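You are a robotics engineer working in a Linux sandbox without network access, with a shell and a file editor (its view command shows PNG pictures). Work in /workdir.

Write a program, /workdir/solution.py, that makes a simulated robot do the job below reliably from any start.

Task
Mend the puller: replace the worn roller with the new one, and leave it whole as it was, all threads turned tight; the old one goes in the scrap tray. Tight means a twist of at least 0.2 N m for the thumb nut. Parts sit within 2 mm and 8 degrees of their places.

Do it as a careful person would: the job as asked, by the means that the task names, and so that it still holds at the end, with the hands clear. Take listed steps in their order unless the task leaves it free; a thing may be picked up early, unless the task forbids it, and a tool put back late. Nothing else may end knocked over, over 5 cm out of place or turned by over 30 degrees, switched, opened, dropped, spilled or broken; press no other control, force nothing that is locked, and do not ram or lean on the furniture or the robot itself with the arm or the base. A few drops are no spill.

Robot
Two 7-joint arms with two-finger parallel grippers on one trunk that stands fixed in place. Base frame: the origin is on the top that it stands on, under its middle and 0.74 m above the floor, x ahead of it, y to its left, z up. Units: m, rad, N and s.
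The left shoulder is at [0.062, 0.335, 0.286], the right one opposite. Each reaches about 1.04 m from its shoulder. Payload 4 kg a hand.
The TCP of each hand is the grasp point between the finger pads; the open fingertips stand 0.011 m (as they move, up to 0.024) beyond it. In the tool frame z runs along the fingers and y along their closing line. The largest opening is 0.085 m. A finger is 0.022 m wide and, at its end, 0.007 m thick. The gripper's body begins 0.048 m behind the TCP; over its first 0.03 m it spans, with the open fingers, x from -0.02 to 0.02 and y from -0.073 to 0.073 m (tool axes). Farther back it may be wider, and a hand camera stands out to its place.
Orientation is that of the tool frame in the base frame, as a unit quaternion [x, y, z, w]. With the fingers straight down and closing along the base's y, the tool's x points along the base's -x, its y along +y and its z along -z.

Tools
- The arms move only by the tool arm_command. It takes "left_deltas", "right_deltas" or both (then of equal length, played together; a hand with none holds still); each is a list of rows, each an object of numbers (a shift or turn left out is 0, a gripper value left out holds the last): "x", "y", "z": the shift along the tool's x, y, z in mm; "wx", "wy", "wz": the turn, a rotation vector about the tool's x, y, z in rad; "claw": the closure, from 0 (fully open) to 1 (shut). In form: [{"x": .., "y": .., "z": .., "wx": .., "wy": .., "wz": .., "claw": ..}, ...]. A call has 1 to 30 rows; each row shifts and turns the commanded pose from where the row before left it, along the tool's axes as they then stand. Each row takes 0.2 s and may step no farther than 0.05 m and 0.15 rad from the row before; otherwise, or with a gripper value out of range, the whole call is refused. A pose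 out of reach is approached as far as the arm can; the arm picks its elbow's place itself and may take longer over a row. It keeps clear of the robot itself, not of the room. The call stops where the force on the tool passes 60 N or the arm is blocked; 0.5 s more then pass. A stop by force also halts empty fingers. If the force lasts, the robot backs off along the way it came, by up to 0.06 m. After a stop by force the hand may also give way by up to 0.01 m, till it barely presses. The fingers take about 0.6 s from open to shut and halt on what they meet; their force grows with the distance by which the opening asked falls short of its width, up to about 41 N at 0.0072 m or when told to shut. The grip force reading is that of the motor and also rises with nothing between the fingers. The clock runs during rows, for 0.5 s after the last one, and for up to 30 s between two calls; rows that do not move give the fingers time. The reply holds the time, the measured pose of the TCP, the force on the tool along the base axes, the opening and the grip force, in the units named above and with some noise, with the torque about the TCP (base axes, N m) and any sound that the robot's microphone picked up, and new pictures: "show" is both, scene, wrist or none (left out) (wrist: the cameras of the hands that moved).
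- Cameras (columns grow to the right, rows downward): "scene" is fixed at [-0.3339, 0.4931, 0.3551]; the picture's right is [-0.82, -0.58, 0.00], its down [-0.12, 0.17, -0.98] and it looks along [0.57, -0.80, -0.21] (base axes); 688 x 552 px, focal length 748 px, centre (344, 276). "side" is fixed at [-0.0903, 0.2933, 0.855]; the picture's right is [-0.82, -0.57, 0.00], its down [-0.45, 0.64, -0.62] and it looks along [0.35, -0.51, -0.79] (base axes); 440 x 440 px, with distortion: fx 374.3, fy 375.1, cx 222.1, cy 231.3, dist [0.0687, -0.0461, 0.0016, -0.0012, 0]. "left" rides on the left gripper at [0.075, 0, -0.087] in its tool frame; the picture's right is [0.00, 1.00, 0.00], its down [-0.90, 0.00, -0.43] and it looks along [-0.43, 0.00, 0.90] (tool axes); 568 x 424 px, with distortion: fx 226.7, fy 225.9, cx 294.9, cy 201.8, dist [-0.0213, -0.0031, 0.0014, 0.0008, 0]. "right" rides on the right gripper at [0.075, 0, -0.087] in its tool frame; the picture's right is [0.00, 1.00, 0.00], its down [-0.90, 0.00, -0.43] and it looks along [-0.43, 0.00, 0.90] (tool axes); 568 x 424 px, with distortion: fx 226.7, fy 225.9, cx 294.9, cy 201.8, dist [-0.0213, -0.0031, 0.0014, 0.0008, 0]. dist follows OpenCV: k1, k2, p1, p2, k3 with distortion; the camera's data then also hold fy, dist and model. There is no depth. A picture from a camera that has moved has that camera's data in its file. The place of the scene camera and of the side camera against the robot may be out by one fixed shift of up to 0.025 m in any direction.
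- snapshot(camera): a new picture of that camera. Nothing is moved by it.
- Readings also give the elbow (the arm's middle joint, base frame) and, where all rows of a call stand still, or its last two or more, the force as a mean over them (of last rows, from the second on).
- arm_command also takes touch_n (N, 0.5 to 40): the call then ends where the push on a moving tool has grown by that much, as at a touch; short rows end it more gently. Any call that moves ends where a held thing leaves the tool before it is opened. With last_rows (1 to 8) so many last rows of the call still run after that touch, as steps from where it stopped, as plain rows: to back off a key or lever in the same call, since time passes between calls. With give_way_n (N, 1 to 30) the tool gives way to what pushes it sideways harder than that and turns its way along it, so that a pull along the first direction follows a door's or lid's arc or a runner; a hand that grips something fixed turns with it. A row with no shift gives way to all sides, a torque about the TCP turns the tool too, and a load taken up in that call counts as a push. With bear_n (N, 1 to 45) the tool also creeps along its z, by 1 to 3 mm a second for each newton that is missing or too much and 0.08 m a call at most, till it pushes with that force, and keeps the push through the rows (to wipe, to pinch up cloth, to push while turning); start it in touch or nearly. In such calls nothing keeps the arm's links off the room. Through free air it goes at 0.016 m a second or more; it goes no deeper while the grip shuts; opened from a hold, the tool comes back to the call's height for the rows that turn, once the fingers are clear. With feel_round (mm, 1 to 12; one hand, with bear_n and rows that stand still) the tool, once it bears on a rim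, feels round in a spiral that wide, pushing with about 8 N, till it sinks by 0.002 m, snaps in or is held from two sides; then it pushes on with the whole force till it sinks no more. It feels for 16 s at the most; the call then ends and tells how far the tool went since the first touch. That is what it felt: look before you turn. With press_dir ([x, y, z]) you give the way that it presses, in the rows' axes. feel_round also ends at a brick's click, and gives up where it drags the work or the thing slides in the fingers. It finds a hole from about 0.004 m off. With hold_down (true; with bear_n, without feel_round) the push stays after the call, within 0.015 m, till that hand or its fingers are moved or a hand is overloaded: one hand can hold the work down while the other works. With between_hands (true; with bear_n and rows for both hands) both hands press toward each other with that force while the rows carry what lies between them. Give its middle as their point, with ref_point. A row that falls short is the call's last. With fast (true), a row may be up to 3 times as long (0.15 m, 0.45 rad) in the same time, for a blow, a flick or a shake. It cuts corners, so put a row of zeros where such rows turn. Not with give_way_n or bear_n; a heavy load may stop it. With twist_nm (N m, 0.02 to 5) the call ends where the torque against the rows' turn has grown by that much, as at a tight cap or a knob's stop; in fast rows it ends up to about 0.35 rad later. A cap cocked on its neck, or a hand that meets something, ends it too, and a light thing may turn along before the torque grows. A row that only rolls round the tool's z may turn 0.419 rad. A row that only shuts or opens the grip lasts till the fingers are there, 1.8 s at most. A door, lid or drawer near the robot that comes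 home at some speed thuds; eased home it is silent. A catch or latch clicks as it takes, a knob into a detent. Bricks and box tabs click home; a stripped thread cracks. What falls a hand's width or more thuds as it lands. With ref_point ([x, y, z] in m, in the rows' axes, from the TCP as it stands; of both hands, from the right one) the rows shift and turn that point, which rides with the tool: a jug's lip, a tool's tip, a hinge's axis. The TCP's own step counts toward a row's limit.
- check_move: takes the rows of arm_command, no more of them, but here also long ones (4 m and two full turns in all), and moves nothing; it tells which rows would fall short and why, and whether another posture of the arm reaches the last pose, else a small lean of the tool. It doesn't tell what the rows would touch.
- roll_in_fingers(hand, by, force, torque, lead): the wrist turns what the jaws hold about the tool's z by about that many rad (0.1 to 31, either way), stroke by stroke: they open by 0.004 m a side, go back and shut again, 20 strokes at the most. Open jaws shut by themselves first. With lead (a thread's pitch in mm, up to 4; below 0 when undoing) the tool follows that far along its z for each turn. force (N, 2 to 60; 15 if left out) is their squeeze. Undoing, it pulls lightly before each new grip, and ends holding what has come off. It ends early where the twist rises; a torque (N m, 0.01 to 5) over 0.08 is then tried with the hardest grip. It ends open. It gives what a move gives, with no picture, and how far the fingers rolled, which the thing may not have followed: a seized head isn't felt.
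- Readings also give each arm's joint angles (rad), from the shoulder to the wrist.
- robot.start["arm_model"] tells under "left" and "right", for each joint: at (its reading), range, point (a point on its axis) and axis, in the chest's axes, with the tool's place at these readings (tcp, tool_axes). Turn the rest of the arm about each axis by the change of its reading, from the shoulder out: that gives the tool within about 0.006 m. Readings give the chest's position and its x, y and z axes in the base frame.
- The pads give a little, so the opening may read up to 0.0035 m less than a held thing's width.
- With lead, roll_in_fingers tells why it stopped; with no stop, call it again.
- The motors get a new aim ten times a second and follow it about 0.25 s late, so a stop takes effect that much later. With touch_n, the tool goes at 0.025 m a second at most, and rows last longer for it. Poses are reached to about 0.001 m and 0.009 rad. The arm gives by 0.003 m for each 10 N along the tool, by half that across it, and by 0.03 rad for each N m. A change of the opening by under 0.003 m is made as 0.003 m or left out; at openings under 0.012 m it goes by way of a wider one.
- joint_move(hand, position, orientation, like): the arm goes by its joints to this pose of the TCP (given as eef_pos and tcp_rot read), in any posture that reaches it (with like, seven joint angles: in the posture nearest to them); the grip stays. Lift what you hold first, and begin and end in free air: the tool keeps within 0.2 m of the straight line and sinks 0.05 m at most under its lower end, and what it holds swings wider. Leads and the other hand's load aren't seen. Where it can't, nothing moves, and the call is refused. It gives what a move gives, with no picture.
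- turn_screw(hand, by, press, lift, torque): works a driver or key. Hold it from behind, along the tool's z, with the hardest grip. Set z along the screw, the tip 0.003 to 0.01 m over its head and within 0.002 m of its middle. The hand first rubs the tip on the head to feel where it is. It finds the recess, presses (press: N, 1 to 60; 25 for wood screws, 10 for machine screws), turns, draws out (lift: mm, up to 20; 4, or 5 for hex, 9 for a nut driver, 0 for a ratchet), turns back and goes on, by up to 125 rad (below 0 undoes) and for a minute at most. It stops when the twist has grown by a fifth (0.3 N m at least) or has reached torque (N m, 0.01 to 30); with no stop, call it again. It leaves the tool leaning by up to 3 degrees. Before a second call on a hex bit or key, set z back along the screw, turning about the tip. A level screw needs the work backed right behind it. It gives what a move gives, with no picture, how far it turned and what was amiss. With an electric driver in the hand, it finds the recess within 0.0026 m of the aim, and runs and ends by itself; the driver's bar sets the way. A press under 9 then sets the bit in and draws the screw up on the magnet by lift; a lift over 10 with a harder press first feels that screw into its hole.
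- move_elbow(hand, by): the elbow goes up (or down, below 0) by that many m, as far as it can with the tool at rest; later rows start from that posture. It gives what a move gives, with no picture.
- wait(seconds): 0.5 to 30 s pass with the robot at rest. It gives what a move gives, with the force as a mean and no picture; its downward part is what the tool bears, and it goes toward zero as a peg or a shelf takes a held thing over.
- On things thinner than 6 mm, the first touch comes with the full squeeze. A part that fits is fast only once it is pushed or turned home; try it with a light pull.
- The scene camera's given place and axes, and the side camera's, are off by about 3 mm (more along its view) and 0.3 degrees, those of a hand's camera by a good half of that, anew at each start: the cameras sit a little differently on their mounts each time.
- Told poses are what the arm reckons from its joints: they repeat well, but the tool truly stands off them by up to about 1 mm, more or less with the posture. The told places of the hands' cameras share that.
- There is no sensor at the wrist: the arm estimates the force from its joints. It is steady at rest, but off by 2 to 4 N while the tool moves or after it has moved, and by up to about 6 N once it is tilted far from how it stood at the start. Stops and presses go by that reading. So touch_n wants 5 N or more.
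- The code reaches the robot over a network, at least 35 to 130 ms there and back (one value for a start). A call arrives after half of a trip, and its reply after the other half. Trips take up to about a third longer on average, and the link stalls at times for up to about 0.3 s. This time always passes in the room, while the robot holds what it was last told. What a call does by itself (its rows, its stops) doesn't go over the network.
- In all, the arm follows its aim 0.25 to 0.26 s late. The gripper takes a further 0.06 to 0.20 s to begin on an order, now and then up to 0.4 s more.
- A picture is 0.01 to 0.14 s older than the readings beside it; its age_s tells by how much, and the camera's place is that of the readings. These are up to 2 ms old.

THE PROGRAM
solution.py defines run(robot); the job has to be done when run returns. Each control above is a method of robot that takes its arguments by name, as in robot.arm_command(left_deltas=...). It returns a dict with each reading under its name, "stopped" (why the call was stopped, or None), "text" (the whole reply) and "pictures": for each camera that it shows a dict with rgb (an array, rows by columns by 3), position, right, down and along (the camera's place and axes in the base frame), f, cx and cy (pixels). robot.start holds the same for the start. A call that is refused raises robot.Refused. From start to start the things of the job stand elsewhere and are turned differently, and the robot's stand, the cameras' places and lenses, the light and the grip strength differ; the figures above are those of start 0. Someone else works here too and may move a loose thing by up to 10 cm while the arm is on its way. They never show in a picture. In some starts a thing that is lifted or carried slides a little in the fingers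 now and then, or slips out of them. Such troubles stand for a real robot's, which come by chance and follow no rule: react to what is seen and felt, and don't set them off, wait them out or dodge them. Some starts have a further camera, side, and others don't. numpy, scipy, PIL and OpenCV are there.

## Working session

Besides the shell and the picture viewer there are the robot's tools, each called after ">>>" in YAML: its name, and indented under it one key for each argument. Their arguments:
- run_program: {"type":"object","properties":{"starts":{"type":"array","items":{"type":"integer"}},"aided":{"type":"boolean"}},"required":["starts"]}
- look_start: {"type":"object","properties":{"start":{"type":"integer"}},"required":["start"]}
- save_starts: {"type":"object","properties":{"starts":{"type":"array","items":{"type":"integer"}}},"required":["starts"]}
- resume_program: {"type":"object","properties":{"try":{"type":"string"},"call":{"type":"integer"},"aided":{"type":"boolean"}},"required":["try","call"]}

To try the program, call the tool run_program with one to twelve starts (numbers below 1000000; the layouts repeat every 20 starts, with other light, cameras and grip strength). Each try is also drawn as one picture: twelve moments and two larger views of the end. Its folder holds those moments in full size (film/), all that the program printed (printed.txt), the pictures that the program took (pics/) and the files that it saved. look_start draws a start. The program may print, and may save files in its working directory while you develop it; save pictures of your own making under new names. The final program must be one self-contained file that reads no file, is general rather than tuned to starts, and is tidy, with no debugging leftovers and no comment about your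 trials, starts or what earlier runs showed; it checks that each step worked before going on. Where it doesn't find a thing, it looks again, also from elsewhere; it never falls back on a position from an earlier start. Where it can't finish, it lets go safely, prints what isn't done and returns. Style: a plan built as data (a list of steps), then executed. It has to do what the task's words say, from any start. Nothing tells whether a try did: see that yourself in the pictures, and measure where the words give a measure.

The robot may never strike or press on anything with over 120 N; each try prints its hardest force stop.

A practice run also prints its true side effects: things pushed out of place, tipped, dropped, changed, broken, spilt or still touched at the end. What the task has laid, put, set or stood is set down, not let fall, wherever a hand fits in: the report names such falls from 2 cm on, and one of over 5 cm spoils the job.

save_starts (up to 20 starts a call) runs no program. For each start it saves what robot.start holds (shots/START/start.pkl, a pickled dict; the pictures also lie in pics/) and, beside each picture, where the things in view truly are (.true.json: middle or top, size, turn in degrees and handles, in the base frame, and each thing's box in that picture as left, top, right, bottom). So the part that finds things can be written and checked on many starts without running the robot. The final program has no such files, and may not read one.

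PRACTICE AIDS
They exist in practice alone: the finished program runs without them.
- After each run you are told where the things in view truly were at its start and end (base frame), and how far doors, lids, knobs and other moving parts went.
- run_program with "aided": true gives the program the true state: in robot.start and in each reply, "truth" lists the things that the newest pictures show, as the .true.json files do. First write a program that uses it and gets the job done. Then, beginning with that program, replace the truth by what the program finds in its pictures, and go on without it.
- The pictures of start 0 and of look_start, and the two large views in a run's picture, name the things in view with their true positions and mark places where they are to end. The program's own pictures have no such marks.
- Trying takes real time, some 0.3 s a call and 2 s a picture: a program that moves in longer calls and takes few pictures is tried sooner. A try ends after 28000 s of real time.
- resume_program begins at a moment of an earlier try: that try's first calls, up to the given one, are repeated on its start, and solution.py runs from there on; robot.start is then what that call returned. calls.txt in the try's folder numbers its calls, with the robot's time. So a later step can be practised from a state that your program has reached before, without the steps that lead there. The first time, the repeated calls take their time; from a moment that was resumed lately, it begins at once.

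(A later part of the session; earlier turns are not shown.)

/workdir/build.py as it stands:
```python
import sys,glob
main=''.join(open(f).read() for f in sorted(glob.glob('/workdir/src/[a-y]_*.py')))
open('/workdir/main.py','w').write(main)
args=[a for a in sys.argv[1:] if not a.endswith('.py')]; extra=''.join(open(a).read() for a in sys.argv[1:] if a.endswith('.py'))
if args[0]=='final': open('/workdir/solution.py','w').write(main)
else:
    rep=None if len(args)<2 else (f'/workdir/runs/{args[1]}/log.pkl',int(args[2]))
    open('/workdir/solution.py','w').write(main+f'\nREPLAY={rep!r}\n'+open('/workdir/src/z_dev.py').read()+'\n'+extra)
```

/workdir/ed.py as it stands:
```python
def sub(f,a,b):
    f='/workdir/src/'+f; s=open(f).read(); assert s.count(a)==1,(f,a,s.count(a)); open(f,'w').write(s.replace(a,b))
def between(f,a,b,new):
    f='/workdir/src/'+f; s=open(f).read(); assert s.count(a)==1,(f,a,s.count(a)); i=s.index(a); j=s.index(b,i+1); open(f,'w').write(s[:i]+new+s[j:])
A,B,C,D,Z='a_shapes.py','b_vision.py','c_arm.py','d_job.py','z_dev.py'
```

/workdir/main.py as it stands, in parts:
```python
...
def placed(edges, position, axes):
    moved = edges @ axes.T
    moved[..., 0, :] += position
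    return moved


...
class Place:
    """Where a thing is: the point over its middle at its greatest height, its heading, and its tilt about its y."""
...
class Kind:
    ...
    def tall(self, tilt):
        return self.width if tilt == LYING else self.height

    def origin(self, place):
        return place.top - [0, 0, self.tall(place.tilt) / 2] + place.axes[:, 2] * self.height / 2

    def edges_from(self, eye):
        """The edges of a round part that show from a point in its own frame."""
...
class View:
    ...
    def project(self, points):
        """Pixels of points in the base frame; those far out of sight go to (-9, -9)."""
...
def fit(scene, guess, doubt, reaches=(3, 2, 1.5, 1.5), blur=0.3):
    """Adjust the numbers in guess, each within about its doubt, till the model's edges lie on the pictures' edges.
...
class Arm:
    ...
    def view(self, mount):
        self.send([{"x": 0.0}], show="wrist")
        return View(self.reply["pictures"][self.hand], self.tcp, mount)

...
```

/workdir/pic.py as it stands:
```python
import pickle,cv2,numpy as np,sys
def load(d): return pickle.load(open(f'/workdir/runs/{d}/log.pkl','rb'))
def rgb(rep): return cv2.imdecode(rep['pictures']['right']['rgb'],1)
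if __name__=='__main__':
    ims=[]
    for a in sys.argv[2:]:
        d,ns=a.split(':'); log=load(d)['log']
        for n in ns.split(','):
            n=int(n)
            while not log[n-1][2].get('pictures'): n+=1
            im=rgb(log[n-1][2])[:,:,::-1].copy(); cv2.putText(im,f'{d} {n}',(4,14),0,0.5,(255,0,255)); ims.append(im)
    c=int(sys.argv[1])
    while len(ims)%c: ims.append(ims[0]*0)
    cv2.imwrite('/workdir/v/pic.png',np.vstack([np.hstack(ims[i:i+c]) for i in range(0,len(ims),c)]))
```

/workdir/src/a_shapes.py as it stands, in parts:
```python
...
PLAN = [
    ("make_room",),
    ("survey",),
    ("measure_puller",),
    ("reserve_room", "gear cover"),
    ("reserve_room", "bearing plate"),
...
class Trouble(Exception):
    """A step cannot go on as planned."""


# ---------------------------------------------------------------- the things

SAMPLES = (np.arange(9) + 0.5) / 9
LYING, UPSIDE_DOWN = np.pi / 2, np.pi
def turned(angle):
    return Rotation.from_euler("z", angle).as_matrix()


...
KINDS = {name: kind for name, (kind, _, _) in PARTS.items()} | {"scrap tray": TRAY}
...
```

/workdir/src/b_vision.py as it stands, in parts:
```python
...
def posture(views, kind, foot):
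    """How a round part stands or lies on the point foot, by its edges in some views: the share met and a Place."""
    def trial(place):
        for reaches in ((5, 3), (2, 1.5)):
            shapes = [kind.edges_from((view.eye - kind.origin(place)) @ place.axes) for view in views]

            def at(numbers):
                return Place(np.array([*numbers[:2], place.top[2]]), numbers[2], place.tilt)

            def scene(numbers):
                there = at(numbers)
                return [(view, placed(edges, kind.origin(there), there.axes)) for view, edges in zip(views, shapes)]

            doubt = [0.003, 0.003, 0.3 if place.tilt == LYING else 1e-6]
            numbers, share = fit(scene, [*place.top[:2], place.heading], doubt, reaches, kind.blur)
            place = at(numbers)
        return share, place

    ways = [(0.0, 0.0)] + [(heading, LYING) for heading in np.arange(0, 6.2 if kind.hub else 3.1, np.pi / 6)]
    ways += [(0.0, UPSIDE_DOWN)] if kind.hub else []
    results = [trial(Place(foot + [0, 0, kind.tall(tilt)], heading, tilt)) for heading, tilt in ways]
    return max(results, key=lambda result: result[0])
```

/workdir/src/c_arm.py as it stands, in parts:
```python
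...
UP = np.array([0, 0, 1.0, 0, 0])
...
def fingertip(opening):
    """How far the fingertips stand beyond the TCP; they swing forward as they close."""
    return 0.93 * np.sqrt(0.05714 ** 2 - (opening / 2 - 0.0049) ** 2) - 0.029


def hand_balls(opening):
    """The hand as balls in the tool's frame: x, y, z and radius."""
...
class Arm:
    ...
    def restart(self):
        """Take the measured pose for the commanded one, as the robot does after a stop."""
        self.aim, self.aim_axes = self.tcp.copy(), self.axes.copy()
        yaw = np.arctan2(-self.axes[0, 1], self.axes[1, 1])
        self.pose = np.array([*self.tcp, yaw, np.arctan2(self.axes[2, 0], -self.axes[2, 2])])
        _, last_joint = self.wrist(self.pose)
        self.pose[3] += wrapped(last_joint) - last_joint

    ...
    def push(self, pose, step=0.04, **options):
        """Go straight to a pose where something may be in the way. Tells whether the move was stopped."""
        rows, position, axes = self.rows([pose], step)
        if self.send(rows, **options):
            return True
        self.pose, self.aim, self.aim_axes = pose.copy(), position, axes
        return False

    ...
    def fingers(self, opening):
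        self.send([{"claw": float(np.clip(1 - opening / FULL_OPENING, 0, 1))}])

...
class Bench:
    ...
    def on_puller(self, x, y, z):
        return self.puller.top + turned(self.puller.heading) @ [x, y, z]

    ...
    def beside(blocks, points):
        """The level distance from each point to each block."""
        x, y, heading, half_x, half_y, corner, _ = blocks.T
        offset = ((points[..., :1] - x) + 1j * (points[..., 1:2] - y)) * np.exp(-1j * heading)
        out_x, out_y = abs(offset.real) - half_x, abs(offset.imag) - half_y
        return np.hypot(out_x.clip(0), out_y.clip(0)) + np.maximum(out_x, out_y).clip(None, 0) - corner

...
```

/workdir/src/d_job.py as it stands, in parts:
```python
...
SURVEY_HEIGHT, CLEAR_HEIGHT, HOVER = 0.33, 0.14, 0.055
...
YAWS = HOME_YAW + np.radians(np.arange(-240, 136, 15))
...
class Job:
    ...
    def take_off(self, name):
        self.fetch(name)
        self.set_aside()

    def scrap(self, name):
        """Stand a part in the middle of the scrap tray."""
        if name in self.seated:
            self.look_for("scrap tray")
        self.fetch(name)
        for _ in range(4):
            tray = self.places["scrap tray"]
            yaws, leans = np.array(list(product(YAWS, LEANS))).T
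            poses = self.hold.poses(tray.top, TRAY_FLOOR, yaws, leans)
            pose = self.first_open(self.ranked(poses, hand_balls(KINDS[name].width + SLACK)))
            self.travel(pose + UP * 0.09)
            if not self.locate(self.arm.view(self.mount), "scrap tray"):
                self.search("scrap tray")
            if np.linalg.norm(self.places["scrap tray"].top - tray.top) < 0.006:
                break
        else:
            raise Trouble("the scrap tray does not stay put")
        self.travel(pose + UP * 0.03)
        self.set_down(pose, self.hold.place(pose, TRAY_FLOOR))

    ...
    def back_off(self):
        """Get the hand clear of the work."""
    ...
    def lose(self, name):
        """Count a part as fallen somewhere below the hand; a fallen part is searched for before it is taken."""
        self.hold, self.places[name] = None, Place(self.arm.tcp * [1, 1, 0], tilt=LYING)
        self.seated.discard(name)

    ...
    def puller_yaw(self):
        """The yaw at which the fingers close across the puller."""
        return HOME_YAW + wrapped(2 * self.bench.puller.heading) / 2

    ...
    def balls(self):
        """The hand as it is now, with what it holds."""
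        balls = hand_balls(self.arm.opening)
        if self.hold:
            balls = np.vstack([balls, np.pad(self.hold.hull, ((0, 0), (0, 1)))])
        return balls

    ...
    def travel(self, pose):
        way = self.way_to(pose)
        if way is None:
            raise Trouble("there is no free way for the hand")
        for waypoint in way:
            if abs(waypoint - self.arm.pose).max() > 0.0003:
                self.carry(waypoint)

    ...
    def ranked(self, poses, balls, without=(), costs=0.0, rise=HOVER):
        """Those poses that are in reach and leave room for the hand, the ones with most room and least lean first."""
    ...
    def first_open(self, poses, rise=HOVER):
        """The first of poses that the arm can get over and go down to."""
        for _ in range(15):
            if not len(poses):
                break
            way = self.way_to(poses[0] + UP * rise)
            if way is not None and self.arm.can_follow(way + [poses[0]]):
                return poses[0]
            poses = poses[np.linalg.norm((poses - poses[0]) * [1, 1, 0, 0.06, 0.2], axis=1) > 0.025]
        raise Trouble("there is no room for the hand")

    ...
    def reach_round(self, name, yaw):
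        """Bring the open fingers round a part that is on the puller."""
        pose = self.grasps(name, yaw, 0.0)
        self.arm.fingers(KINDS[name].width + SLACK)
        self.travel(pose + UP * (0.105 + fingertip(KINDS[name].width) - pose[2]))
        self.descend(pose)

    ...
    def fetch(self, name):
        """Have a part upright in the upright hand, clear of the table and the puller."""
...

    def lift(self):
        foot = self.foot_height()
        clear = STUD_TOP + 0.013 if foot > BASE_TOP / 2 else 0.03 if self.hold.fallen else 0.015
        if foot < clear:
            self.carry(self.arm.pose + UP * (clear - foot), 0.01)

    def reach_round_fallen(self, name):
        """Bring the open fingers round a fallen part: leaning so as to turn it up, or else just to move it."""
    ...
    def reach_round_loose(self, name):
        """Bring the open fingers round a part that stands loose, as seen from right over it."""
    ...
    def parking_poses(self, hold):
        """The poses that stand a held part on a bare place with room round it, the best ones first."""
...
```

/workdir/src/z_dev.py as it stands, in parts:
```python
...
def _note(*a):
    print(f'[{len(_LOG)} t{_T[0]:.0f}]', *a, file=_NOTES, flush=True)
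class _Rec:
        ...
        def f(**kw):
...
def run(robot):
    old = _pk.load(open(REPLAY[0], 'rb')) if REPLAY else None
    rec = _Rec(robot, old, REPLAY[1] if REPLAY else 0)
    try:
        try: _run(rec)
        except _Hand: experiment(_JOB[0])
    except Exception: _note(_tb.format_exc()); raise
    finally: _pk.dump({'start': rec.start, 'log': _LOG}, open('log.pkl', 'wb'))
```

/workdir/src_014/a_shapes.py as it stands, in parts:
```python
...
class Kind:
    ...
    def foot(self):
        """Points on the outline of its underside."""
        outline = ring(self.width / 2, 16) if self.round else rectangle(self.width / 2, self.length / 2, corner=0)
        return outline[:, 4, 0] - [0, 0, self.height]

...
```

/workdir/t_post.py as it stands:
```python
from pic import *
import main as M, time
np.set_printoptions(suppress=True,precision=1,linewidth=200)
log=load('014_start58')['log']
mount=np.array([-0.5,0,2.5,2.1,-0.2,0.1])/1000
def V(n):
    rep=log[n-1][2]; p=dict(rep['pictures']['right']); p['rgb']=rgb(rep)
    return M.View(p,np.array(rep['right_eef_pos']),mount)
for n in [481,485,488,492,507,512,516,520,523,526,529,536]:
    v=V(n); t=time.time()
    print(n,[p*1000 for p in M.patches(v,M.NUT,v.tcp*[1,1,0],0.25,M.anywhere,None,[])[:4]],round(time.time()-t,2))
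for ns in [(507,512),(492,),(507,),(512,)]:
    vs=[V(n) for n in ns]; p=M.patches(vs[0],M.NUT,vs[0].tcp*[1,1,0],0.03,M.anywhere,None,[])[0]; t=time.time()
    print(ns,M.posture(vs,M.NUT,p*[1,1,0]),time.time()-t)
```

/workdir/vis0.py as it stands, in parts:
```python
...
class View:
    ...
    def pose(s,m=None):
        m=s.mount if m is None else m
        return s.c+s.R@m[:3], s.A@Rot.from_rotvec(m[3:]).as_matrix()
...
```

```bash
cd /workdir; cat > ov.py <<'E'
import main as M, numpy as np, cv2
def overlay(v,kind,place,size=320,txt='',draw=True):
    mid=place.top-[0,0,kind.tall(place.tilt)/2]; c=v.project(mid[None])[0]; h=max(10,int((kind.width*0.9)*227/np.linalg.norm(v.eye-mid)))
    im=cv2.resize(cv2.getRectSubPix(v.rgb[:,:,::-1].astype(np.uint8).copy(),(2*h,2*h),tuple(map(float,c))),(size,size),interpolation=cv2.INTER_CUBIC)
    if draw:
        e=M.placed(kind.edges_from((v.eye-kind.origin(place))@place.axes),kind.origin(place),place.axes)
        for p in (v.project(e[:,::4,0]).reshape(-1,2)-c)*size/(2*h)+size/2-0.5: cv2.circle(im,tuple(np.rint(p).astype(int)),1,(255,0,255),-1)
    cv2.putText(im,txt,(3,12),0,0.42,(255,0,0)); return im
def sheet(ims,c,f):
    ims=list(ims)
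    while len(ims)%c: ims.append(ims[0]*0)
    cv2.imwrite(f,np.vstack([np.hstack(ims[i:i+c]) for i in range(0,len(ims),c)]))
def trial(views,kind,place):
    for reaches in ((5, 3), (2, 1.5)):
        shapes = [kind.edges_from((view.eye - kind.origin(place)) @ place.axes) for view in views]
        def at(n): return M.Place(np.array([*n[:2], place.top[2]]), n[2], place.tilt)
        def scene(n):
            t = at(n); return [(view, M.placed(e, kind.origin(t), t.axes)) for view, e in zip(views, shapes)]
        n, share = M.fit(scene, [*place.top[:2], place.heading], [0.003, 0.003, 0.3 if place.tilt == M.LYING else 1e-6], reaches, kind.blur)
        place = at(n)
    return share, place
E
cat >> t_post.py <<'E'
import ov
vs=[V(507),V(512)]; ims=[]
for h in (-np.pi/2,np.pi/2):
    s,p=ov.trial(vs,M.NUT,M.Place(np.array([0.387,0.146,0.026]),h,M.LYING)); print(s,p.top*1000,np.degrees(p.heading))
    ims+=[ov.overlay(v,M.NUT,p,400,'%.2f'%s) for v in vs]
ov.sheet(ims,4,'v/pic.png')
E
python3 t_post.py | tail -2
```

```text
0.6786704659461975 [386.7 147.5  26. ] -88.35070242591101
0.6178385615348816 [386.6 143.8  26. ] 87.42739837139318
```

View /workdir/v/pic.png

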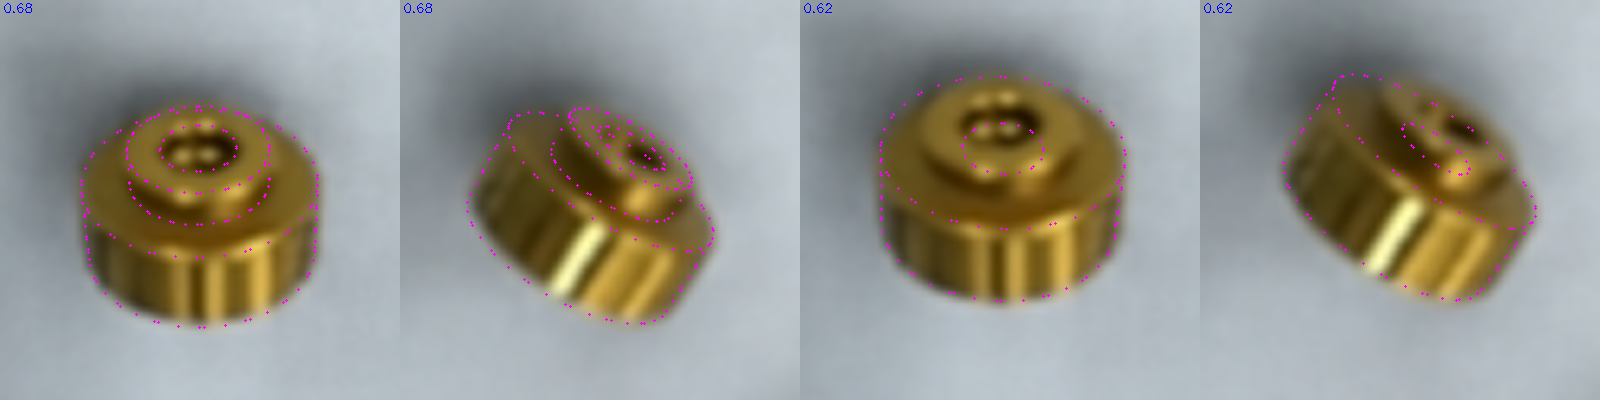

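```bash
cd /workdir; python3 - <<'E'
from ed import *
sub(B,"for reaches in ((5, 3), (2, 1.5)):","for reaches in ((7, 5, 3), (2, 1.5)):")
sub(B,"        return share, place\n","        return (share - 0.35) * sum(map(len, shapes)), share, place\n")
sub(B,"    return max(results, key=lambda result: result[0])\n","    return max(results, key=lambda result: result[0])[1:]\n")
E
cat > exp/drops.py <<'E'
_rng = np.random.default_rng(int(_tm.time() * 1000) % 2**31 + _os.getpid())
def _drop(job, name, mode):
    if name in job.__dict__.setdefault('dropped', {}).get(mode, ()): return job.take_off(name) if job.hold or job.places[name].tilt else None
    arm = job.arm
    job.fetch(name)
    hold = job.hold
    if mode == 'puller':
        spot = job.bench.on_puller(_rng.uniform(-0.02, 0.09), _rng.uniform(-0.08, 0.08), 0)
        poses = hold.poses(spot, 0.1, YAWS, 0.0)
    else:
        spots = job.parking_poses(hold); spot = spots[_rng.integers(min(len(spots), 600))]
        yaws, leans = np.array(list(product(YAWS, np.radians([35, 45, 55] if mode == 'lean' else [0])))).T
        poses = hold.poses(spot, 0.03 if mode == 'lean' else 0.1, yaws, leans)
        if mode == 'lean': poses = poses[poses[:, 4] > 0.9]
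    poses = job.ranked(poses, job.balls(), costs=_rng.uniform(0, 0.3, len(poses)), rise=0.0)
    job.travel(job.first_open(poses, rise=0))
    job.dropped.setdefault(mode, []).append(name)
    _note('DROP', name, mode, arm.pose[:3] * 1000)
    arm.fingers(KINDS[name].width + 0.02)
    job.lose(name); job.back_off()
    job.take_off(name)
def _d(job, name, mode):
    _note('STEP drop', name, mode)
    try: _drop(job, name, mode)
    except Trouble as e: _note('TROUBLE', e); raise
Job.drop = _d
_i = PLAN.index(("put_on", "new roller"))
PLAN[_i:_i] = [('drop', n, m) for n, m in [('right thumb nut', 'lean'), ('left spacer', 'lean'), ('new roller', 'lean'), ('left thumb nut', 'lean'), ('small gear', 'lean'), ('right spacer', 'high')]]
_i = PLAN.index(("put_on", "left spacer"))
PLAN[_i:_i] = [('drop', 'left spacer', 'puller')]
_i = PLAN.index(("put_on", "right thumb nut"))
PLAN[_i:_i] = [('drop', 'right thumb nut', 'puller')]
E
python3 build.py dev exp/drops.py; python3 t_post.py | tail -6; python3 -c "import solution"; rm -f notes.txt
```

```text
(507, 512) (0.6841062307357788, Place(top=array([0.4, 0.1, 0. ]), heading=np.float64(4.73643767821209), tilt=1.5707963267948966)) 0.616607666015625
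(492,) (0.7579920291900635, Place(top=array([ 0.2, -0.3,  0. ]), heading=np.float64(4.2095762189547585), tilt=1.5707963267948966)) 0.3191545009613037
(507,) (0.7414678335189819, Place(top=array([0.4, 0.1, 0. ]), heading=np.float64(4.7317653437602845), tilt=1.5707963267948966)) 0.30770134925842285
(512,) (0.5295672416687012, Place(top=array([0.4, 0.1, 0. ]), heading=np.float64(4.735871735722122), tilt=1.5707963267948966)) 0.313504695892334
0.6786704659461975 [386.7 147.5  26. ] -88.35070242591101
0.6178385615348816 [386.6 143.8  26. ] 87.42739837139318
```

>>> run_program:
  starts: [60,61,65,68,77,78]
  aided: true

```text
start 60: the program crashed; ended at 340 s after 149 calls; force stops 0; side effects: none; picture: runs/016_start60/film.png
truly, at the start (base frame, m): roller middle [0.101, -0.23, 0.015], turned -30.0 degrees; knurled wheel middle [0.14, 0.008, 0.029], turned -90.0 degrees; bearing plate middle [0.14, 0.025, 0.049], turned -90.0 degrees; large gear middle [0.14, 0.04, 0.058], turned -90.0 degrees; gear cover middle [0.14, 0.025, 0.071], turned -90.0 degrees; spacer middle [0.14, 0.085, 0.06], turned -90.0 degrees; thumb nut middle [0.14, 0.085, 0.082], turned -90.0 degrees; thumb nut middle [0.14, -0.035, 0.082], turned -90.0 degrees; worn roller middle [0.14, 0.04, 0.029], turned -90.0 degrees; scrap top [0.27, -0.29, 0.004], turned -90.0 degrees; elastic puller leaflet middle [0.429, -0.115, 0.133], turned -90.0 degrees; scrap tray middle [0.27, -0.29, 0.014], turned -90.0 degrees
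truly, at the end (base frame, m): roller middle [0.101, -0.23, 0.015], turned -30.0 degrees; knurled wheel middle [0.14, 0.008, 0.029], turned -90.0 degrees; bearing plate middle [0.14, 0.025, 0.049], turned -90.0 degrees; large gear middle [0.14, 0.04, 0.058], turned -90.0 degrees; small gear middle [0.14, 0.008, 0.058], turned -90.0 degrees; gear cover middle [0.287, 0.134, 0.004], turned -90.0 degrees; spacer middle [0.188, -0.092, 0.008], turned -33.0 degrees; spacer middle [0.098, -0.082, 0.007], turned -90.0 degrees; thumb nut middle [0.224, 0.152, 0.008], turned 55.0 degrees; thumb nut middle [0.233, -0.091, 0.008], turned 56.0 degrees; worn roller middle [0.14, 0.04, 0.029], turned -90.0 degrees; scrap top [0.27, -0.29, 0.004], turned -90.0 degrees; scrap tray middle [0.27, -0.29, 0.014], turned -90.0 degrees; elastic puller leaflet middle [0.429, -0.115, 0.133], turned -90.0 degrees; tension unit leaflet middle [0.429, 0.485, 0.133], turned -90.0 degrees
take_off: the left spacer is not between the fingers
Traceback (most recent call last):
  File "solution.py", line 1443, in run
    try: _run(rec)
         ~~~~^^^^^
  File "solution.py", line 1350, in run
    getattr(job, action)(*things)
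    ~~~~~~~~~~~~~~~~~~~~^^^^^^^^^
  File "solution.py", line 1433, in w
    try: return f(job, *a)
                ~^^^^^^^^^
  File "solution.py", line 801, in take_off
    self.fetch(name)
    ~~~~~~~~~~^^^^^^
  File "solution.py", line 1176, in fetch
    self.grasp(name)
    ~~~~~~~~~~^^^^^^
  File "solution.py", line 1185, in grasp
    self.search(name)
    ~~~~~~~~~~~^^^^^^
  File "solution.py", line 1020, in search
    if self.examine(name, point):
       ~~~~~~~~~~~~^^^^^^^^^^^^^
  File "solution.py", line 1075, in examine
    share, place = posture(views, kind, np.array([*seen.top[:2], self.bench.floor(seen.top, [name])]))
                   ~~~~~~~^^^^^^^^^^^^^^^^^^^^^^^^^^^^^^^^^^^^^^^^^^^^^^^^^^^^^^^^^^^^^^^^^^^^^^^^^^^^
  File "solution.py", line 1404, in w
    r = f(*a, **k); say(r, *a, **k); return r
                    ~~~^^^^^^^^^^^^
  File "solution.py", line 1424, in <lambda>
    _wrap(None, 'posture', lambda r, views, kind, foot: _note('   posture %.2f' % r[0], r[1].top * 1000, np.degrees([r[1].heading, r[1].tilt]), [(t['name'], t['centre'], t['yaw'], t['tilt']) for t in _JOB[0].arm.reply.get('truth') or [] if np.linalg.norm(t['centre'][:2] - foot[:2]) < 0.02]))
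                                                                                                                                                                                                                                                               ~^^^^^^^^^^
KeyError: 'centre'

start 61: the program ran to its end; ended at 320 s after 139 calls; force stops 0; side effects: none; picture: runs/016_start61/film.png
truly, at the start (base frame, m): roller middle [0.381, 0.095, 0.015], turned -44.0 degrees; knurled wheel middle [0.24, 0.008, 0.029], turned -90.0 degrees; bearing plate middle [0.24, 0.025, 0.049], turned -90.0 degrees; gear cover middle [0.24, 0.025, 0.071], turned -90.0 degrees; spacer middle [0.24, -0.035, 0.06], turned -90.0 degrees; thumb nut middle [0.24, 0.085, 0.082], turned -90.0 degrees; thumb nut middle [0.24, -0.035, 0.082], turned -90.0 degrees; worn roller middle [0.24, 0.04, 0.029], turned -90.0 degrees; scrap top [0.37, -0.29, 0.004], turned -90.0 degrees; elastic puller leaflet middle [0.533, -0.126, 0.133], turned -89.0 degrees; scrap tray middle [0.37, -0.29, 0.014], turned -90.0 degrees; tension unit leaflet middle [0.529, 0.485, 0.133], turned -90.0 degrees
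truly, at the end (base frame, m): roller middle [0.381, 0.095, 0.015], turned -44.0 degrees; knurled wheel middle [0.24, 0.008, 0.029], turned -90.0 degrees; bearing plate middle [0.24, 0.025, 0.049], turned -90.0 degrees; large gear middle [0.24, 0.04, 0.058], turned -90.0 degrees; small gear middle [0.24, 0.008, 0.058], turned -90.0 degrees; gear cover middle [0.17, -0.001, 0.004], turned -83.0 degrees; spacer middle [0.24, 0.085, 0.06], turned -90.0 degrees; spacer middle [0.24, -0.035, 0.06], turned -90.0 degrees; thumb nut middle [0.332, -0.091, 0.008], turned 55.0 degrees; thumb nut middle [0.224, -0.091, 0.008], turned 55.0 degrees; worn roller middle [0.24, 0.04, 0.029], turned -90.0 degrees; scrap top [0.37, -0.29, 0.004], turned -90.0 degrees; tension unit leaflet middle [0.529, 0.485, 0.133], turned -90.0 degrees; elastic puller leaflet middle [0.533, -0.126, 0.133], turned -89.0 degrees; scrap tray middle [0.37, -0.29, 0.014], turned -90.0 degrees
take_off: stopped in row 1 (right hand): the held thing left the tool; the commanded pose is now the measured one
take_off: there is no room for the hand
take_off: there is no room for the hand
take_off: there is no room for the hand
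take_off: there is no room for the hand
take_off: there is no room for the hand
take_off: there is no room for the hand
take_off: there is no room for the hand
take_off: there is no room for the hand
take_off: there is no room for the hand
Not done: take_off gear cover; take_off right spacer; take_off left spacer; take_off small gear; take_off large gear; take_off bearing plate; scrap worn roller; drop right thumb nut lean; drop left spacer lean; drop new roller lean; drop left thumb nut lean; drop small gear lean; drop right spacer high; put_on new roller; put_on bearing plate; put_on large gear; put_on small gear; drop left spacer puller; put_on left spacer; put_on right spacer; put_on gear cover; put_on left thumb nut; screw_tight left thumb nut; drop right thumb nut puller; put_on right thumb nut; screw_tight right thumb nut; check_work; withdraw

start 65: the program crashed; ended at 460 s after 228 calls; force stops 0; side effects: none; picture: runs/016_start65/film.png
truly, at the start (base frame, m): roller middle [0.249, -0.075, 0.015], turned 0.0 degrees; knurled wheel middle [0.29, 0.008, 0.029], turned -90.0 degrees; bearing plate middle [0.29, 0.025, 0.049], turned -90.0 degrees; large gear middle [0.29, 0.04, 0.058], turned -90.0 degrees; small gear middle [0.29, 0.008, 0.058], turned -90.0 degrees; gear cover middle [0.29, 0.025, 0.071], turned -90.0 degrees; spacer middle [0.29, -0.035, 0.06], turned -90.0 degrees; thumb nut middle [0.29, 0.085, 0.082], turned -90.0 degrees; thumb nut middle [0.29, -0.035, 0.082], turned -90.0 degrees; worn roller middle [0.29, 0.04, 0.029], turned -90.0 degrees; scrap top [0.36, -0.131, 0.004], turned -8.0 degrees; elastic puller leaflet middle [0.569, -0.067, 0.133], turned -94.0 degrees; scrap tray middle [0.36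, -0.131, 0.014], turned -8.0 degrees; tension unit leaflet middle [0.579, 0.485, 0.133], turned -90.0 degrees
truly, at the end (base frame, m): roller middle [0.249, -0.075, 0.015], turned 0.0 degrees; knurled wheel middle [0.29, 0.008, 0.029], turned -90.0 degrees; bearing plate middle [0.422, 0.161, 0.004], turned -75.0 degrees; large gear middle [0.188, -0.101, 0.005], turned -90.0 degrees; gear cover middle [0.188, 0.026, 0.004], turned -90.0 degrees; spacer middle [0.288, 0.152, 0.007], turned -45.0 degrees; spacer middle [0.368, 0.143, 0.007], turned -135.0 degrees; thumb nut middle [0.251, -0.137, 0.008], turned 56.0 degrees; thumb nut middle [0.286, -0.201, 0.008], turned -105.0 degrees; worn roller middle [0.358, -0.128, 0.019], turned -90.0 degrees; scrap top [0.36, -0.131, 0.004], turned -8.0 degrees; scrap tray middle [0.36, -0.131, 0.014], turned -8.0 degrees; elastic puller leaflet middle [0.569, -0.067, 0.133], turned -94.0 degrees; tension unit leaflet middle [0.579, 0.485, 0.133], turned -90.0 degrees
Traceback (most recent call last):
  File "solution.py", line 1443, in run
    try: _run(rec)
         ~~~~^^^^^
  File "solution.py", line 1350, in run
    getattr(job, action)(*things)
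    ~~~~~~~~~~~~~~~~~~~~^^^^^^^^^
  File "solution.py", line 1471, in _d
    try: _drop(job, name, mode)
         ~~~~~^^^^^^^^^^^^^^^^^
  File "solution.py", line 1468, in _drop
    job.take_off(name)
    ~~~~~~~~~~~~^^^^^^
  File "solution.py", line 1433, in w
    try: return f(job, *a)
                ~^^^^^^^^^
  File "solution.py", line 801, in take_off
    self.fetch(name)
    ~~~~~~~~~~^^^^^^
  File "solution.py", line 1176, in fetch
    self.grasp(name)
    ~~~~~~~~~~^^^^^^
  File "solution.py", line 1185, in grasp
    self.search(name)
    ~~~~~~~~~~~^^^^^^
  File "solution.py", line 1020, in search
    if self.examine(name, point):
       ~~~~~~~~~~~~^^^^^^^^^^^^^
  File "solution.py", line 1075, in examine
    share, place = posture(views, kind, np.array([*seen.top[:2], self.bench.floor(seen.top, [name])]))
                   ~~~~~~~^^^^^^^^^^^^^^^^^^^^^^^^^^^^^^^^^^^^^^^^^^^^^^^^^^^^^^^^^^^^^^^^^^^^^^^^^^^^
  File "solution.py", line 1404, in w
    r = f(*a, **k); say(r, *a, **k); return r
                    ~~~^^^^^^^^^^^^
  File "solution.py", line 1424, in <lambda>
    _wrap(None, 'posture', lambda r, views, kind, foot: _note('   posture %.2f' % r[0], r[1].top * 1000, np.degrees([r[1].heading, r[1].tilt]), [(t['name'], t['centre'], t['yaw'], t['tilt']) for t in _JOB[0].arm.reply.get('truth') or [] if np.linalg.norm(t['centre'][:2] - foot[:2]) < 0.02]))
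                                                                                                                                                                                                                                                               ~^^^^^^^^^^
KeyError: 'centre'

start 68: the program crashed; ended at 448 s after 225 calls; force stops 0; side effects: none; picture: runs/016_start68/film.png
truly, at the start (base frame, m): roller middle [0.408, 0.001, 0.015], turned 173.0 degrees; knurled wheel middle [0.29, 0.008, 0.029], turned -90.0 degrees; bearing plate middle [0.29, 0.025, 0.049], turned -90.0 degrees; gear cover middle [0.29, 0.025, 0.071], turned -90.0 degrees; spacer middle [0.29, -0.035, 0.06], turned -90.0 degrees; thumb nut middle [0.29, 0.085, 0.082], turned -90.0 degrees; thumb nut middle [0.29, -0.035, 0.082], turned -90.0 degrees; worn roller middle [0.29, 0.04, 0.029], turned -90.0 degrees; scrap top [0.327, -0.177, 0.004], turned -148.0 degrees; elastic puller leaflet middle [0.569, -0.166, 0.133], turned -91.0 degrees; scrap tray middle [0.327, -0.177, 0.014], turned -148.0 degrees; tension unit leaflet middle [0.579, 0.485, 0.133], turned -90.0 degrees
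truly, at the end (base frame, m): roller middle [0.408, 0.001, 0.015], turned 173.0 degrees; knurled wheel middle [0.29, 0.008, 0.029], turned -90.0 degrees; bearing plate middle [0.431, 0.152, 0.004], turned -90.0 degrees; large gear middle [0.494, 0.089, 0.005], turned -90.0 degrees; small gear middle [0.215, -0.1, 0.005], turned -89.0 degrees; gear cover middle [0.197, 0.008, 0.004], turned -90.0 degrees; spacer middle [0.287, 0.143, 0.007], turned -44.0 degrees; thumb nut middle [0.233, 0.134, 0.008], turned 55.0 degrees; thumb nut middle [0.55, 0.13, 0.008], turned -46.0 degrees; worn roller middle [0.327, -0.176, 0.019], turned -83.0 degrees; scrap top [0.327, -0.177, 0.004], turned -148.0 degrees; elastic puller leaflet middle [0.569, -0.166, 0.133], turned -91.0 degrees; tension unit leaflet middle [0.579, 0.485, 0.133], turned -90.0 degrees; scrap tray middle [0.327, -0.177, 0.014], turned -148.0 degrees
Traceback (most recent call last):
  File "solution.py", line 1443, in run
    try: _run(rec)
         ~~~~^^^^^
  File "solution.py", line 1350, in run
    getattr(job, action)(*things)
    ~~~~~~~~~~~~~~~~~~~~^^^^^^^^^
  File "solution.py", line 1471, in _d
    try: _drop(job, name, mode)
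         ~~~~~^^^^^^^^^^^^^^^^^
  File "solution.py", line 1468, in _drop
    job.take_off(name)
    ~~~~~~~~~~~~^^^^^^
  File "solution.py", line 1433, in w
    try: return f(job, *a)
                ~^^^^^^^^^
  File "solution.py", line 801, in take_off
    self.fetch(name)
    ~~~~~~~~~~^^^^^^
  File "solution.py", line 1176, in fetch
    self.grasp(name)
    ~~~~~~~~~~^^^^^^
  File "solution.py", line 1185, in grasp
    self.search(name)
    ~~~~~~~~~~~^^^^^^
  File "solution.py", line 1020, in search
    if self.examine(name, point):
       ~~~~~~~~~~~~^^^^^^^^^^^^^
  File "solution.py", line 1075, in examine
    share, place = posture(views, kind, np.array([*seen.top[:2], self.bench.floor(seen.top, [name])]))
                   ~~~~~~~^^^^^^^^^^^^^^^^^^^^^^^^^^^^^^^^^^^^^^^^^^^^^^^^^^^^^^^^^^^^^^^^^^^^^^^^^^^^
  File "solution.py", line 1404, in w
    r = f(*a, **k); say(r, *a, **k); return r
                    ~~~^^^^^^^^^^^^
  File "solution.py", line 1424, in <lambda>
    _wrap(None, 'posture', lambda r, views, kind, foot: _note('   posture %.2f' % r[0], r[1].top * 1000, np.degrees([r[1].heading, r[1].tilt]), [(t['name'], t['centre'], t['yaw'], t['tilt']) for t in _JOB[0].arm.reply.get('truth') or [] if np.linalg.norm(t['centre'][:2] - foot[:2]) < 0.02]))
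                                                                                                                                                                                                                                                               ~^^^^^^^^^^
KeyError: 'centre'

start 77: the program crashed; ended at 438 s after 219 calls; force stops 0; side effects: none; picture: runs/016_start77/film.png
truly, at the start (base frame, m): roller middle [0.321, 0.128, 0.015], turned 149.0 degrees; knurled wheel middle [0.19, 0.008, 0.029], turned -90.0 degrees; bearing plate middle [0.19, 0.025, 0.049], turned -90.0 degrees; large gear middle [0.19, 0.04, 0.058], turned -90.0 degrees; small gear middle [0.19, 0.008, 0.058], turned -90.0 degrees; gear cover middle [0.19, 0.025, 0.071], turned -90.0 degrees; spacer middle [0.19, 0.085, 0.06], turned -90.0 degrees; thumb nut middle [0.19, 0.085, 0.082], turned -90.0 degrees; thumb nut middle [0.19, -0.035, 0.082], turned -90.0 degrees; worn roller middle [0.19, 0.04, 0.029], turned -90.0 degrees; scrap top [0.32, -0.29, 0.004], turned -90.0 degrees; elastic puller leaflet middle [0.479, -0.115, 0.133], turned -90.0 degrees; tension unit leaflet middle [0.479, 0.485, 0.133], turned -90.0 degrees; scrap tray middle [0.32, -0.29, 0.014], turned -90.0 degrees
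truly, at the end (base frame, m): roller middle [0.321, 0.128, 0.015], turned 149.0 degrees; knurled wheel middle [0.19, 0.008, 0.029], turned -90.0 degrees; bearing plate middle [0.099, 0.098, 0.004], turned -90.0 degrees; large gear middle [0.26, -0.146, 0.005], turned -90.0 degrees; small gear middle [0.18, 0.142, 0.005], turned -46.0 degrees; gear cover middle [0.116, -0.073, 0.004], turned -90.0 degrees; spacer middle [0.269, 0.161, 0.007], turned -90.0 degrees; spacer middle [0.233, -0.109, 0.007], turned -90.0 degrees; thumb nut middle [0.18, -0.1, 0.008], turned 55.0 degrees; thumb nut middle [0.335, -0.13, 0.008], turned 48.0 degrees; worn roller middle [0.32, -0.289, 0.019], turned -45.0 degrees; scrap top [0.32, -0.29, 0.004], turned -90.0 degrees; elastic puller leaflet middle [0.479, -0.115, 0.133], turned -90.0 degrees; scrap tray middle [0.32, -0.29, 0.014], turned -90.0 degrees; tension unit leaflet middle [0.479, 0.485, 0.133], turned -90.0 degrees
drop: the right thumb nut is not between the fingers
Traceback (most recent call last):
  File "solution.py", line 1443, in run
    try: _run(rec)
         ~~~~^^^^^
  File "solution.py", line 1350, in run
    getattr(job, action)(*things)
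    ~~~~~~~~~~~~~~~~~~~~^^^^^^^^^
  File "solution.py", line 1471, in _d
    try: _drop(job, name, mode)
         ~~~~~^^^^^^^^^^^^^^^^^
  File "solution.py", line 1452, in _drop
    job.fetch(name)
    ~~~~~~~~~^^^^^^
  File "solution.py", line 1176, in fetch
    self.grasp(name)
    ~~~~~~~~~~^^^^^^
  File "solution.py", line 1185, in grasp
    self.search(name)
    ~~~~~~~~~~~^^^^^^
  File "solution.py", line 1020, in search
    if self.examine(name, point):
       ~~~~~~~~~~~~^^^^^^^^^^^^^
  File "solution.py", line 1075, in examine
    share, place = posture(views, kind, np.array([*seen.top[:2], self.bench.floor(seen.top, [name])]))
                   ~~~~~~~^^^^^^^^^^^^^^^^^^^^^^^^^^^^^^^^^^^^^^^^^^^^^^^^^^^^^^^^^^^^^^^^^^^^^^^^^^^^
  File "solution.py", line 1404, in w
    r = f(*a, **k); say(r, *a, **k); return r
                    ~~~^^^^^^^^^^^^
  File "solution.py", line 1424, in <lambda>
    _wrap(None, 'posture', lambda r, views, kind, foot: _note('   posture %.2f' % r[0], r[1].top * 1000, np.degrees([r[1].heading, r[1].tilt]), [(t['name'], t['centre'], t['yaw'], t['tilt']) for t in _JOB[0].arm.reply.get('truth') or [] if np.linalg.norm(t['centre'][:2] - foot[:2]) < 0.02]))
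                                                                                                                                                                                                                                                               ~^^^^^^^^^^
KeyError: 'centre'

start 78: the program crashed; ended at 452 s after 224 calls; force stops 0; side effects: none; picture: runs/016_start78/film.png
truly, at the start (base frame, m): roller middle [0.375, -0.082, 0.015], turned -75.0 degrees; knurled wheel middle [0.24, 0.058, 0.029], turned -90.0 degrees; bearing plate middle [0.24, 0.075, 0.049], turned -90.0 degrees; large gear middle [0.24, 0.09, 0.058], turned -90.0 degrees; small gear middle [0.24, 0.058, 0.058], turned -90.0 degrees; gear cover middle [0.24, 0.075, 0.071], turned -90.0 degrees; spacer middle [0.24, 0.135, 0.06], turned -90.0 degrees; spacer middle [0.24, 0.015, 0.06], turned -90.0 degrees; thumb nut middle [0.24, 0.135, 0.082], turned -90.0 degrees; thumb nut middle [0.24, 0.015, 0.082], turned -90.0 degrees; worn roller middle [0.24, 0.09, 0.029], turned -90.0 degrees; scrap top [0.37, -0.24, 0.004], turned -90.0 degrees; elastic puller leaflet middle [0.529, -0.065, 0.133], turned -90.0 degrees; scrap tray middle [0.37, -0.24, 0.014], turned -90.0 degrees; tension unit leaflet middle [0.529, 0.535, 0.133], turned -90.0 degrees
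truly, at the end (base frame, m): roller middle [0.375, -0.082, 0.015], turned -75.0 degrees; knurled wheel middle [0.24, 0.058, 0.029], turned -90.0 degrees; bearing plate middle [0.386, 0.179, 0.004], turned -90.0 degrees; large gear middle [0.143, 0.161, 0.005], turned -90.0 degrees; small gear middle [0.278, -0.064, 0.005], turned -90.0 degrees; gear cover middle [0.152, 0.045, 0.004], turned -90.0 degrees; spacer middle [0.197, 0.179, 0.007], turned -90.0 degrees; spacer middle [0.323, 0.188, 0.007], turned -90.0 degrees; thumb nut middle [0.215, -0.037, 0.008], turned 54.0 degrees; thumb nut middle [0.158, -0.092, 0.008], turned 161.0 degrees; worn roller middle [0.371, -0.239, 0.019], turned -45.0 degrees; scrap top [0.37, -0.24, 0.004], turned -90.0 degrees; scrap tray middle [0.37, -0.24, 0.014], turned -90.0 degrees; elastic puller leaflet middle [0.529, -0.065, 0.133], turned -90.0 degrees; tension unit leaflet middle [0.529, 0.535, 0.133], turned -90.0 degrees
Traceback (most recent call last):
  File "solution.py", line 1443, in run
    try: _run(rec)
         ~~~~^^^^^
  File "solution.py", line 1350, in run
    getattr(job, action)(*things)
    ~~~~~~~~~~~~~~~~~~~~^^^^^^^^^
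  File "solution.py", line 1471, in _d
    try: _drop(job, name, mode)
         ~~~~~^^^^^^^^^^^^^^^^^
  File "solution.py", line 1468, in _drop
    job.take_off(name)
    ~~~~~~~~~~~~^^^^^^
  File "solution.py", line 1433, in w
    try: return f(job, *a)
                ~^^^^^^^^^
  File "solution.py", line 801, in take_off
    self.fetch(name)
    ~~~~~~~~~~^^^^^^
  File "solution.py", line 1176, in fetch
    self.grasp(name)
    ~~~~~~~~~~^^^^^^
  File "solution.py", line 1185, in grasp
    self.search(name)
    ~~~~~~~~~~~^^^^^^
  File "solution.py", line 1020, in search
    if self.examine(name, point):
       ~~~~~~~~~~~~^^^^^^^^^^^^^
  File "solution.py", line 1075, in examine
    share, place = posture(views, kind, np.array([*seen.top[:2], self.bench.floor(seen.top, [name])]))
                   ~~~~~~~^^^^^^^^^^^^^^^^^^^^^^^^^^^^^^^^^^^^^^^^^^^^^^^^^^^^^^^^^^^^^^^^^^^^^^^^^^^^
  File "solution.py", line 1404, in w
    r = f(*a, **k); say(r, *a, **k); return r
                    ~~~^^^^^^^^^^^^
  File "solution.py", line 1424, in <lambda>
    _wrap(None, 'posture', lambda r, views, kind, foot: _note('   posture %.2f' % r[0], r[1].top * 1000, np.degrees([r[1].heading, r[1].tilt]), [(t['name'], t['centre'], t['yaw'], t['tilt']) for t in _JOB[0].arm.reply.get('truth') or [] if np.linalg.norm(t['centre'][:2] - foot[:2]) < 0.02]))
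                                                                                                                                                                                                                                                               ~^^^^^^^^^^
KeyError: 'centre'
```

```bash
cd /workdir; python3 - <<'E'
from ed import *
sub(Z,"if np.linalg.norm(t['centre'][:2] - foot[:2]) < 0.02]","if 'centre' in t and np.linalg.norm(t['centre'][:2] - foot[:2]) < 0.02]")
sub(Z,"        r = f(*a, **k); say(r, *a, **k); return r","""        r = f(*a, **k)
        try: say(r, *a, **k)
        except Exception as e: _note('note failed', name, repr(e))
        return r""")
sub(Z,"    except Exception: _note(_tb.format_exc()); raise","    except Exception: _note(_tb.format_exc()); print('CRASH', _tb.format_exc()[-300:])")
sub(A,'''    """A step cannot go on as planned."""
''','''    """A step cannot go on as planned."""


class NoRoom(Trouble):
    """The hand cannot get to a place."""
''')
sub(D,'raise Trouble("there is no room for the hand")','raise NoRoom("there is no room for the hand")')
sub(D,'''        if name in self.seated:
            self.reach_round(name, self.puller_yaw())
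        elif self.places[name].tilt:
            self.reach_round_fallen(name)
        else:
            self.reach_round_loose(name)
''','''        try:
            if name in self.seated:
                self.reach_round(name, self.puller_yaw())
            elif self.places[name].tilt:
                self.reach_round_fallen(name)
            else:
                self.reach_round_loose(name)
        except NoRoom:
            self.draw_clear(name)
            raise
''')
sub(D,'''    def lift(self):''','''    def draw_clear(self, name):
        """Put the shut fingers on top of a part that has no room round it, and slide it to where it has more."""
        arm, bench, place = self.arm, self.bench, self.places[name]
        outline, blocks = place.top + KINDS[name].hull @ turned(place.heading).T, bench.blocks([name])

        def margin(shift):
            points = outline + shift
            return min(0.035, bench.beside(blocks, points).min(), bench.at(bench.gap, points).min())

        shifts = [turned(angle)[:, 0] * way for angle, way in product(np.arange(16) * np.pi / 8, (0.025, 0.05))]
        shift = np.pad(max(shifts, key=lambda shift: margin(shift) + margin(shift / 2)), (0, 2))
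        poses = np.array([[*place.top[:2], place.top[2] + fingertip(0), yaw, 0] for yaw in YAWS])
        arm.fingers(0)
        pose = self.first_open(self.ranked(poses, hand_balls(0), [name]))
        self.travel(pose + UP * HOVER)
        arm.push(pose - UP * 0.004, 0.004, touch_n=6)
        arm.push(arm.pose + shift, 0.005, bear_n=8)
        arm.restart()
        self.lose(name)

    def lift(self):''')
E
grep -n "" runs/016_start61/notes.txt | sed -n '/take_off gear cover/,$p' | cut -c1-200 | head -24; tail -12 runs/016_start60/notes.txt | head -0;  grep -n "" runs/016_start60/notes.txt | sed -n '/take_off left spacer/,/Traceback/p' | cut -c1-200
```

```text
68:[101 t278] STEP take_off gear cover
69:[106 t286]   hold gear cover [ 0.2  0.  15.8] lean 0 op 0.0439 grip 38.6
70:[108 t288]   best [152.  -10.2  23.8] [-90.   0.] of 1908
71:[110 t290]    STOP stopped in row 1 (right hand): the held thing left the tool; the commanded pose is now the measured one [151.6 -10.1 116.5]
72:[110 t290] TROUBLE stopped in row 1 (right hand): the held thing left the tool; the commanded pose is now the measured one
73:[112 t292] STEP take_off gear cover
74:[113 t292]   best [151.6 -10.1 220. ] [-90.   0.] of 828
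75:[115 t294]    match 0.59 (array([171.6,  -0.1,   8. ]), 5.8)
76:[115 t294]   sightings gear cover [array([171.6,  -0.1,   8. ])]
77:[116 t294]   best [171.6  -0.1 140. ] [-90.   0.] of 842
78:[119 t299]    match 0.65 (array([170.6,  -1.1,   8. ]), 7.3)
79:[119 t299]    fit 0.93 [170.6  -0.8 126.4]
80:[119 t299]    fit 0.80 [ 170.7   -0.8 3268.5]
81:[119 t299]   locate gear cover True [170.6  -0.8   8. ] truth [170.  -1.   4.] yaw -83.0 tilt 0
82:[120 t300] TROUBLE there is no room for the hand
83:[121 t301] STEP take_off gear cover
84:[122 t302] TROUBLE there is no room for the hand
85:[123 t303] STEP take_off gear cover
86:[124 t304] TROUBLE there is no room for the hand
87:[125 t305] STEP take_off gear cover
88:[126 t306] TROUBLE there is no room for the hand
89:[127 t307] STEP take_off gear cover
90:[128 t308] TROUBLE there is no room for the hand
91:[129 t309] STEP take_off gear cover
83:[127 t314] STEP take_off left spacer
84:[132 t321]   hold left spacer [ 0.3 -0.  12.9] lean 0 op 0.0152 grip 40.9
85:[134 t322]   best [ 179.  -109.3   26.9] [-90.   0.] of 714
86:[137 t327]    STOP stopped in row 6 (right hand): the held thing left the tool; the commanded pose is now the measured one [ 179.5 -109.1   41.9]
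87:[137 t327]   push [ 179.  -109.3   25.9] off [ 0.5  0.2 16. ] F [0.0, 0.5, -1.3]
88:[137 t327] TROUBLE the left spacer is not between the fingers
89:[139 t331] STEP take_off left spacer
90:[140 t331]   best [ 179.5 -109.1  220. ] [-90.   0.] of 810
91:[142 t333]   sightings left spacer [array([187.5, -92.1,   7.4]), array([164.5, -62.1,   7.4]), array([192.5,  22.9,  69.4]), array([88.5, 42.9,  7.4])]
92:[143 t333]   best [187.5 -92.1  80. ] [-90.   0.] of 668
93:[146 t336]   sightings left spacer [array([187.5, -92.1,   7.4]), array([162.5, -67.1,   7.4])]
94:[147 t336]   best [187.5 -92.1  80. ] [-150.    0.] of 321
95:[149 t340]    fit 0.34 [188.5 -92.8   0. ]
96:[149 t340]    fit 0.46 [188.5 -93.    0. ]
97:[149 t340]    fit 0.25 [ 188.6  -92.4 -258.7]
98:[149 t340]    fit 0.42 [ 188.8  -92.1 -317.6]
99:[149 t340]    fit 0.40 [189.4 -92.8 708. ]
100:[149 t340]    fit 0.45 [189.3 -93.  741. ]
101:[149 t340]    fit 0.62 [188.6 -92.4 964.7]
102:[149 t340]    fit 0.72 [ 188.5  -92.5 1028.1]
103:[149 t340]    fit 0.33 [ 187.5  -91.3 1550.2]
104:[149 t340]    fit 0.39 [ 187.4  -91.2 1522.9]
105:[149 t340]    fit 0.33 [ 188.6  -92.7 2427.2]
106:[149 t340]    fit 0.52 [ 188.9  -92.8 2517.1]
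107:[149 t340]    fit 0.44 [ 188.4  -92.9 2557.7]
108:[149 t340]    fit 0.56 [ 188.6  -92.9 2543.9]
109:[149 t340] Traceback (most recent call last):
```

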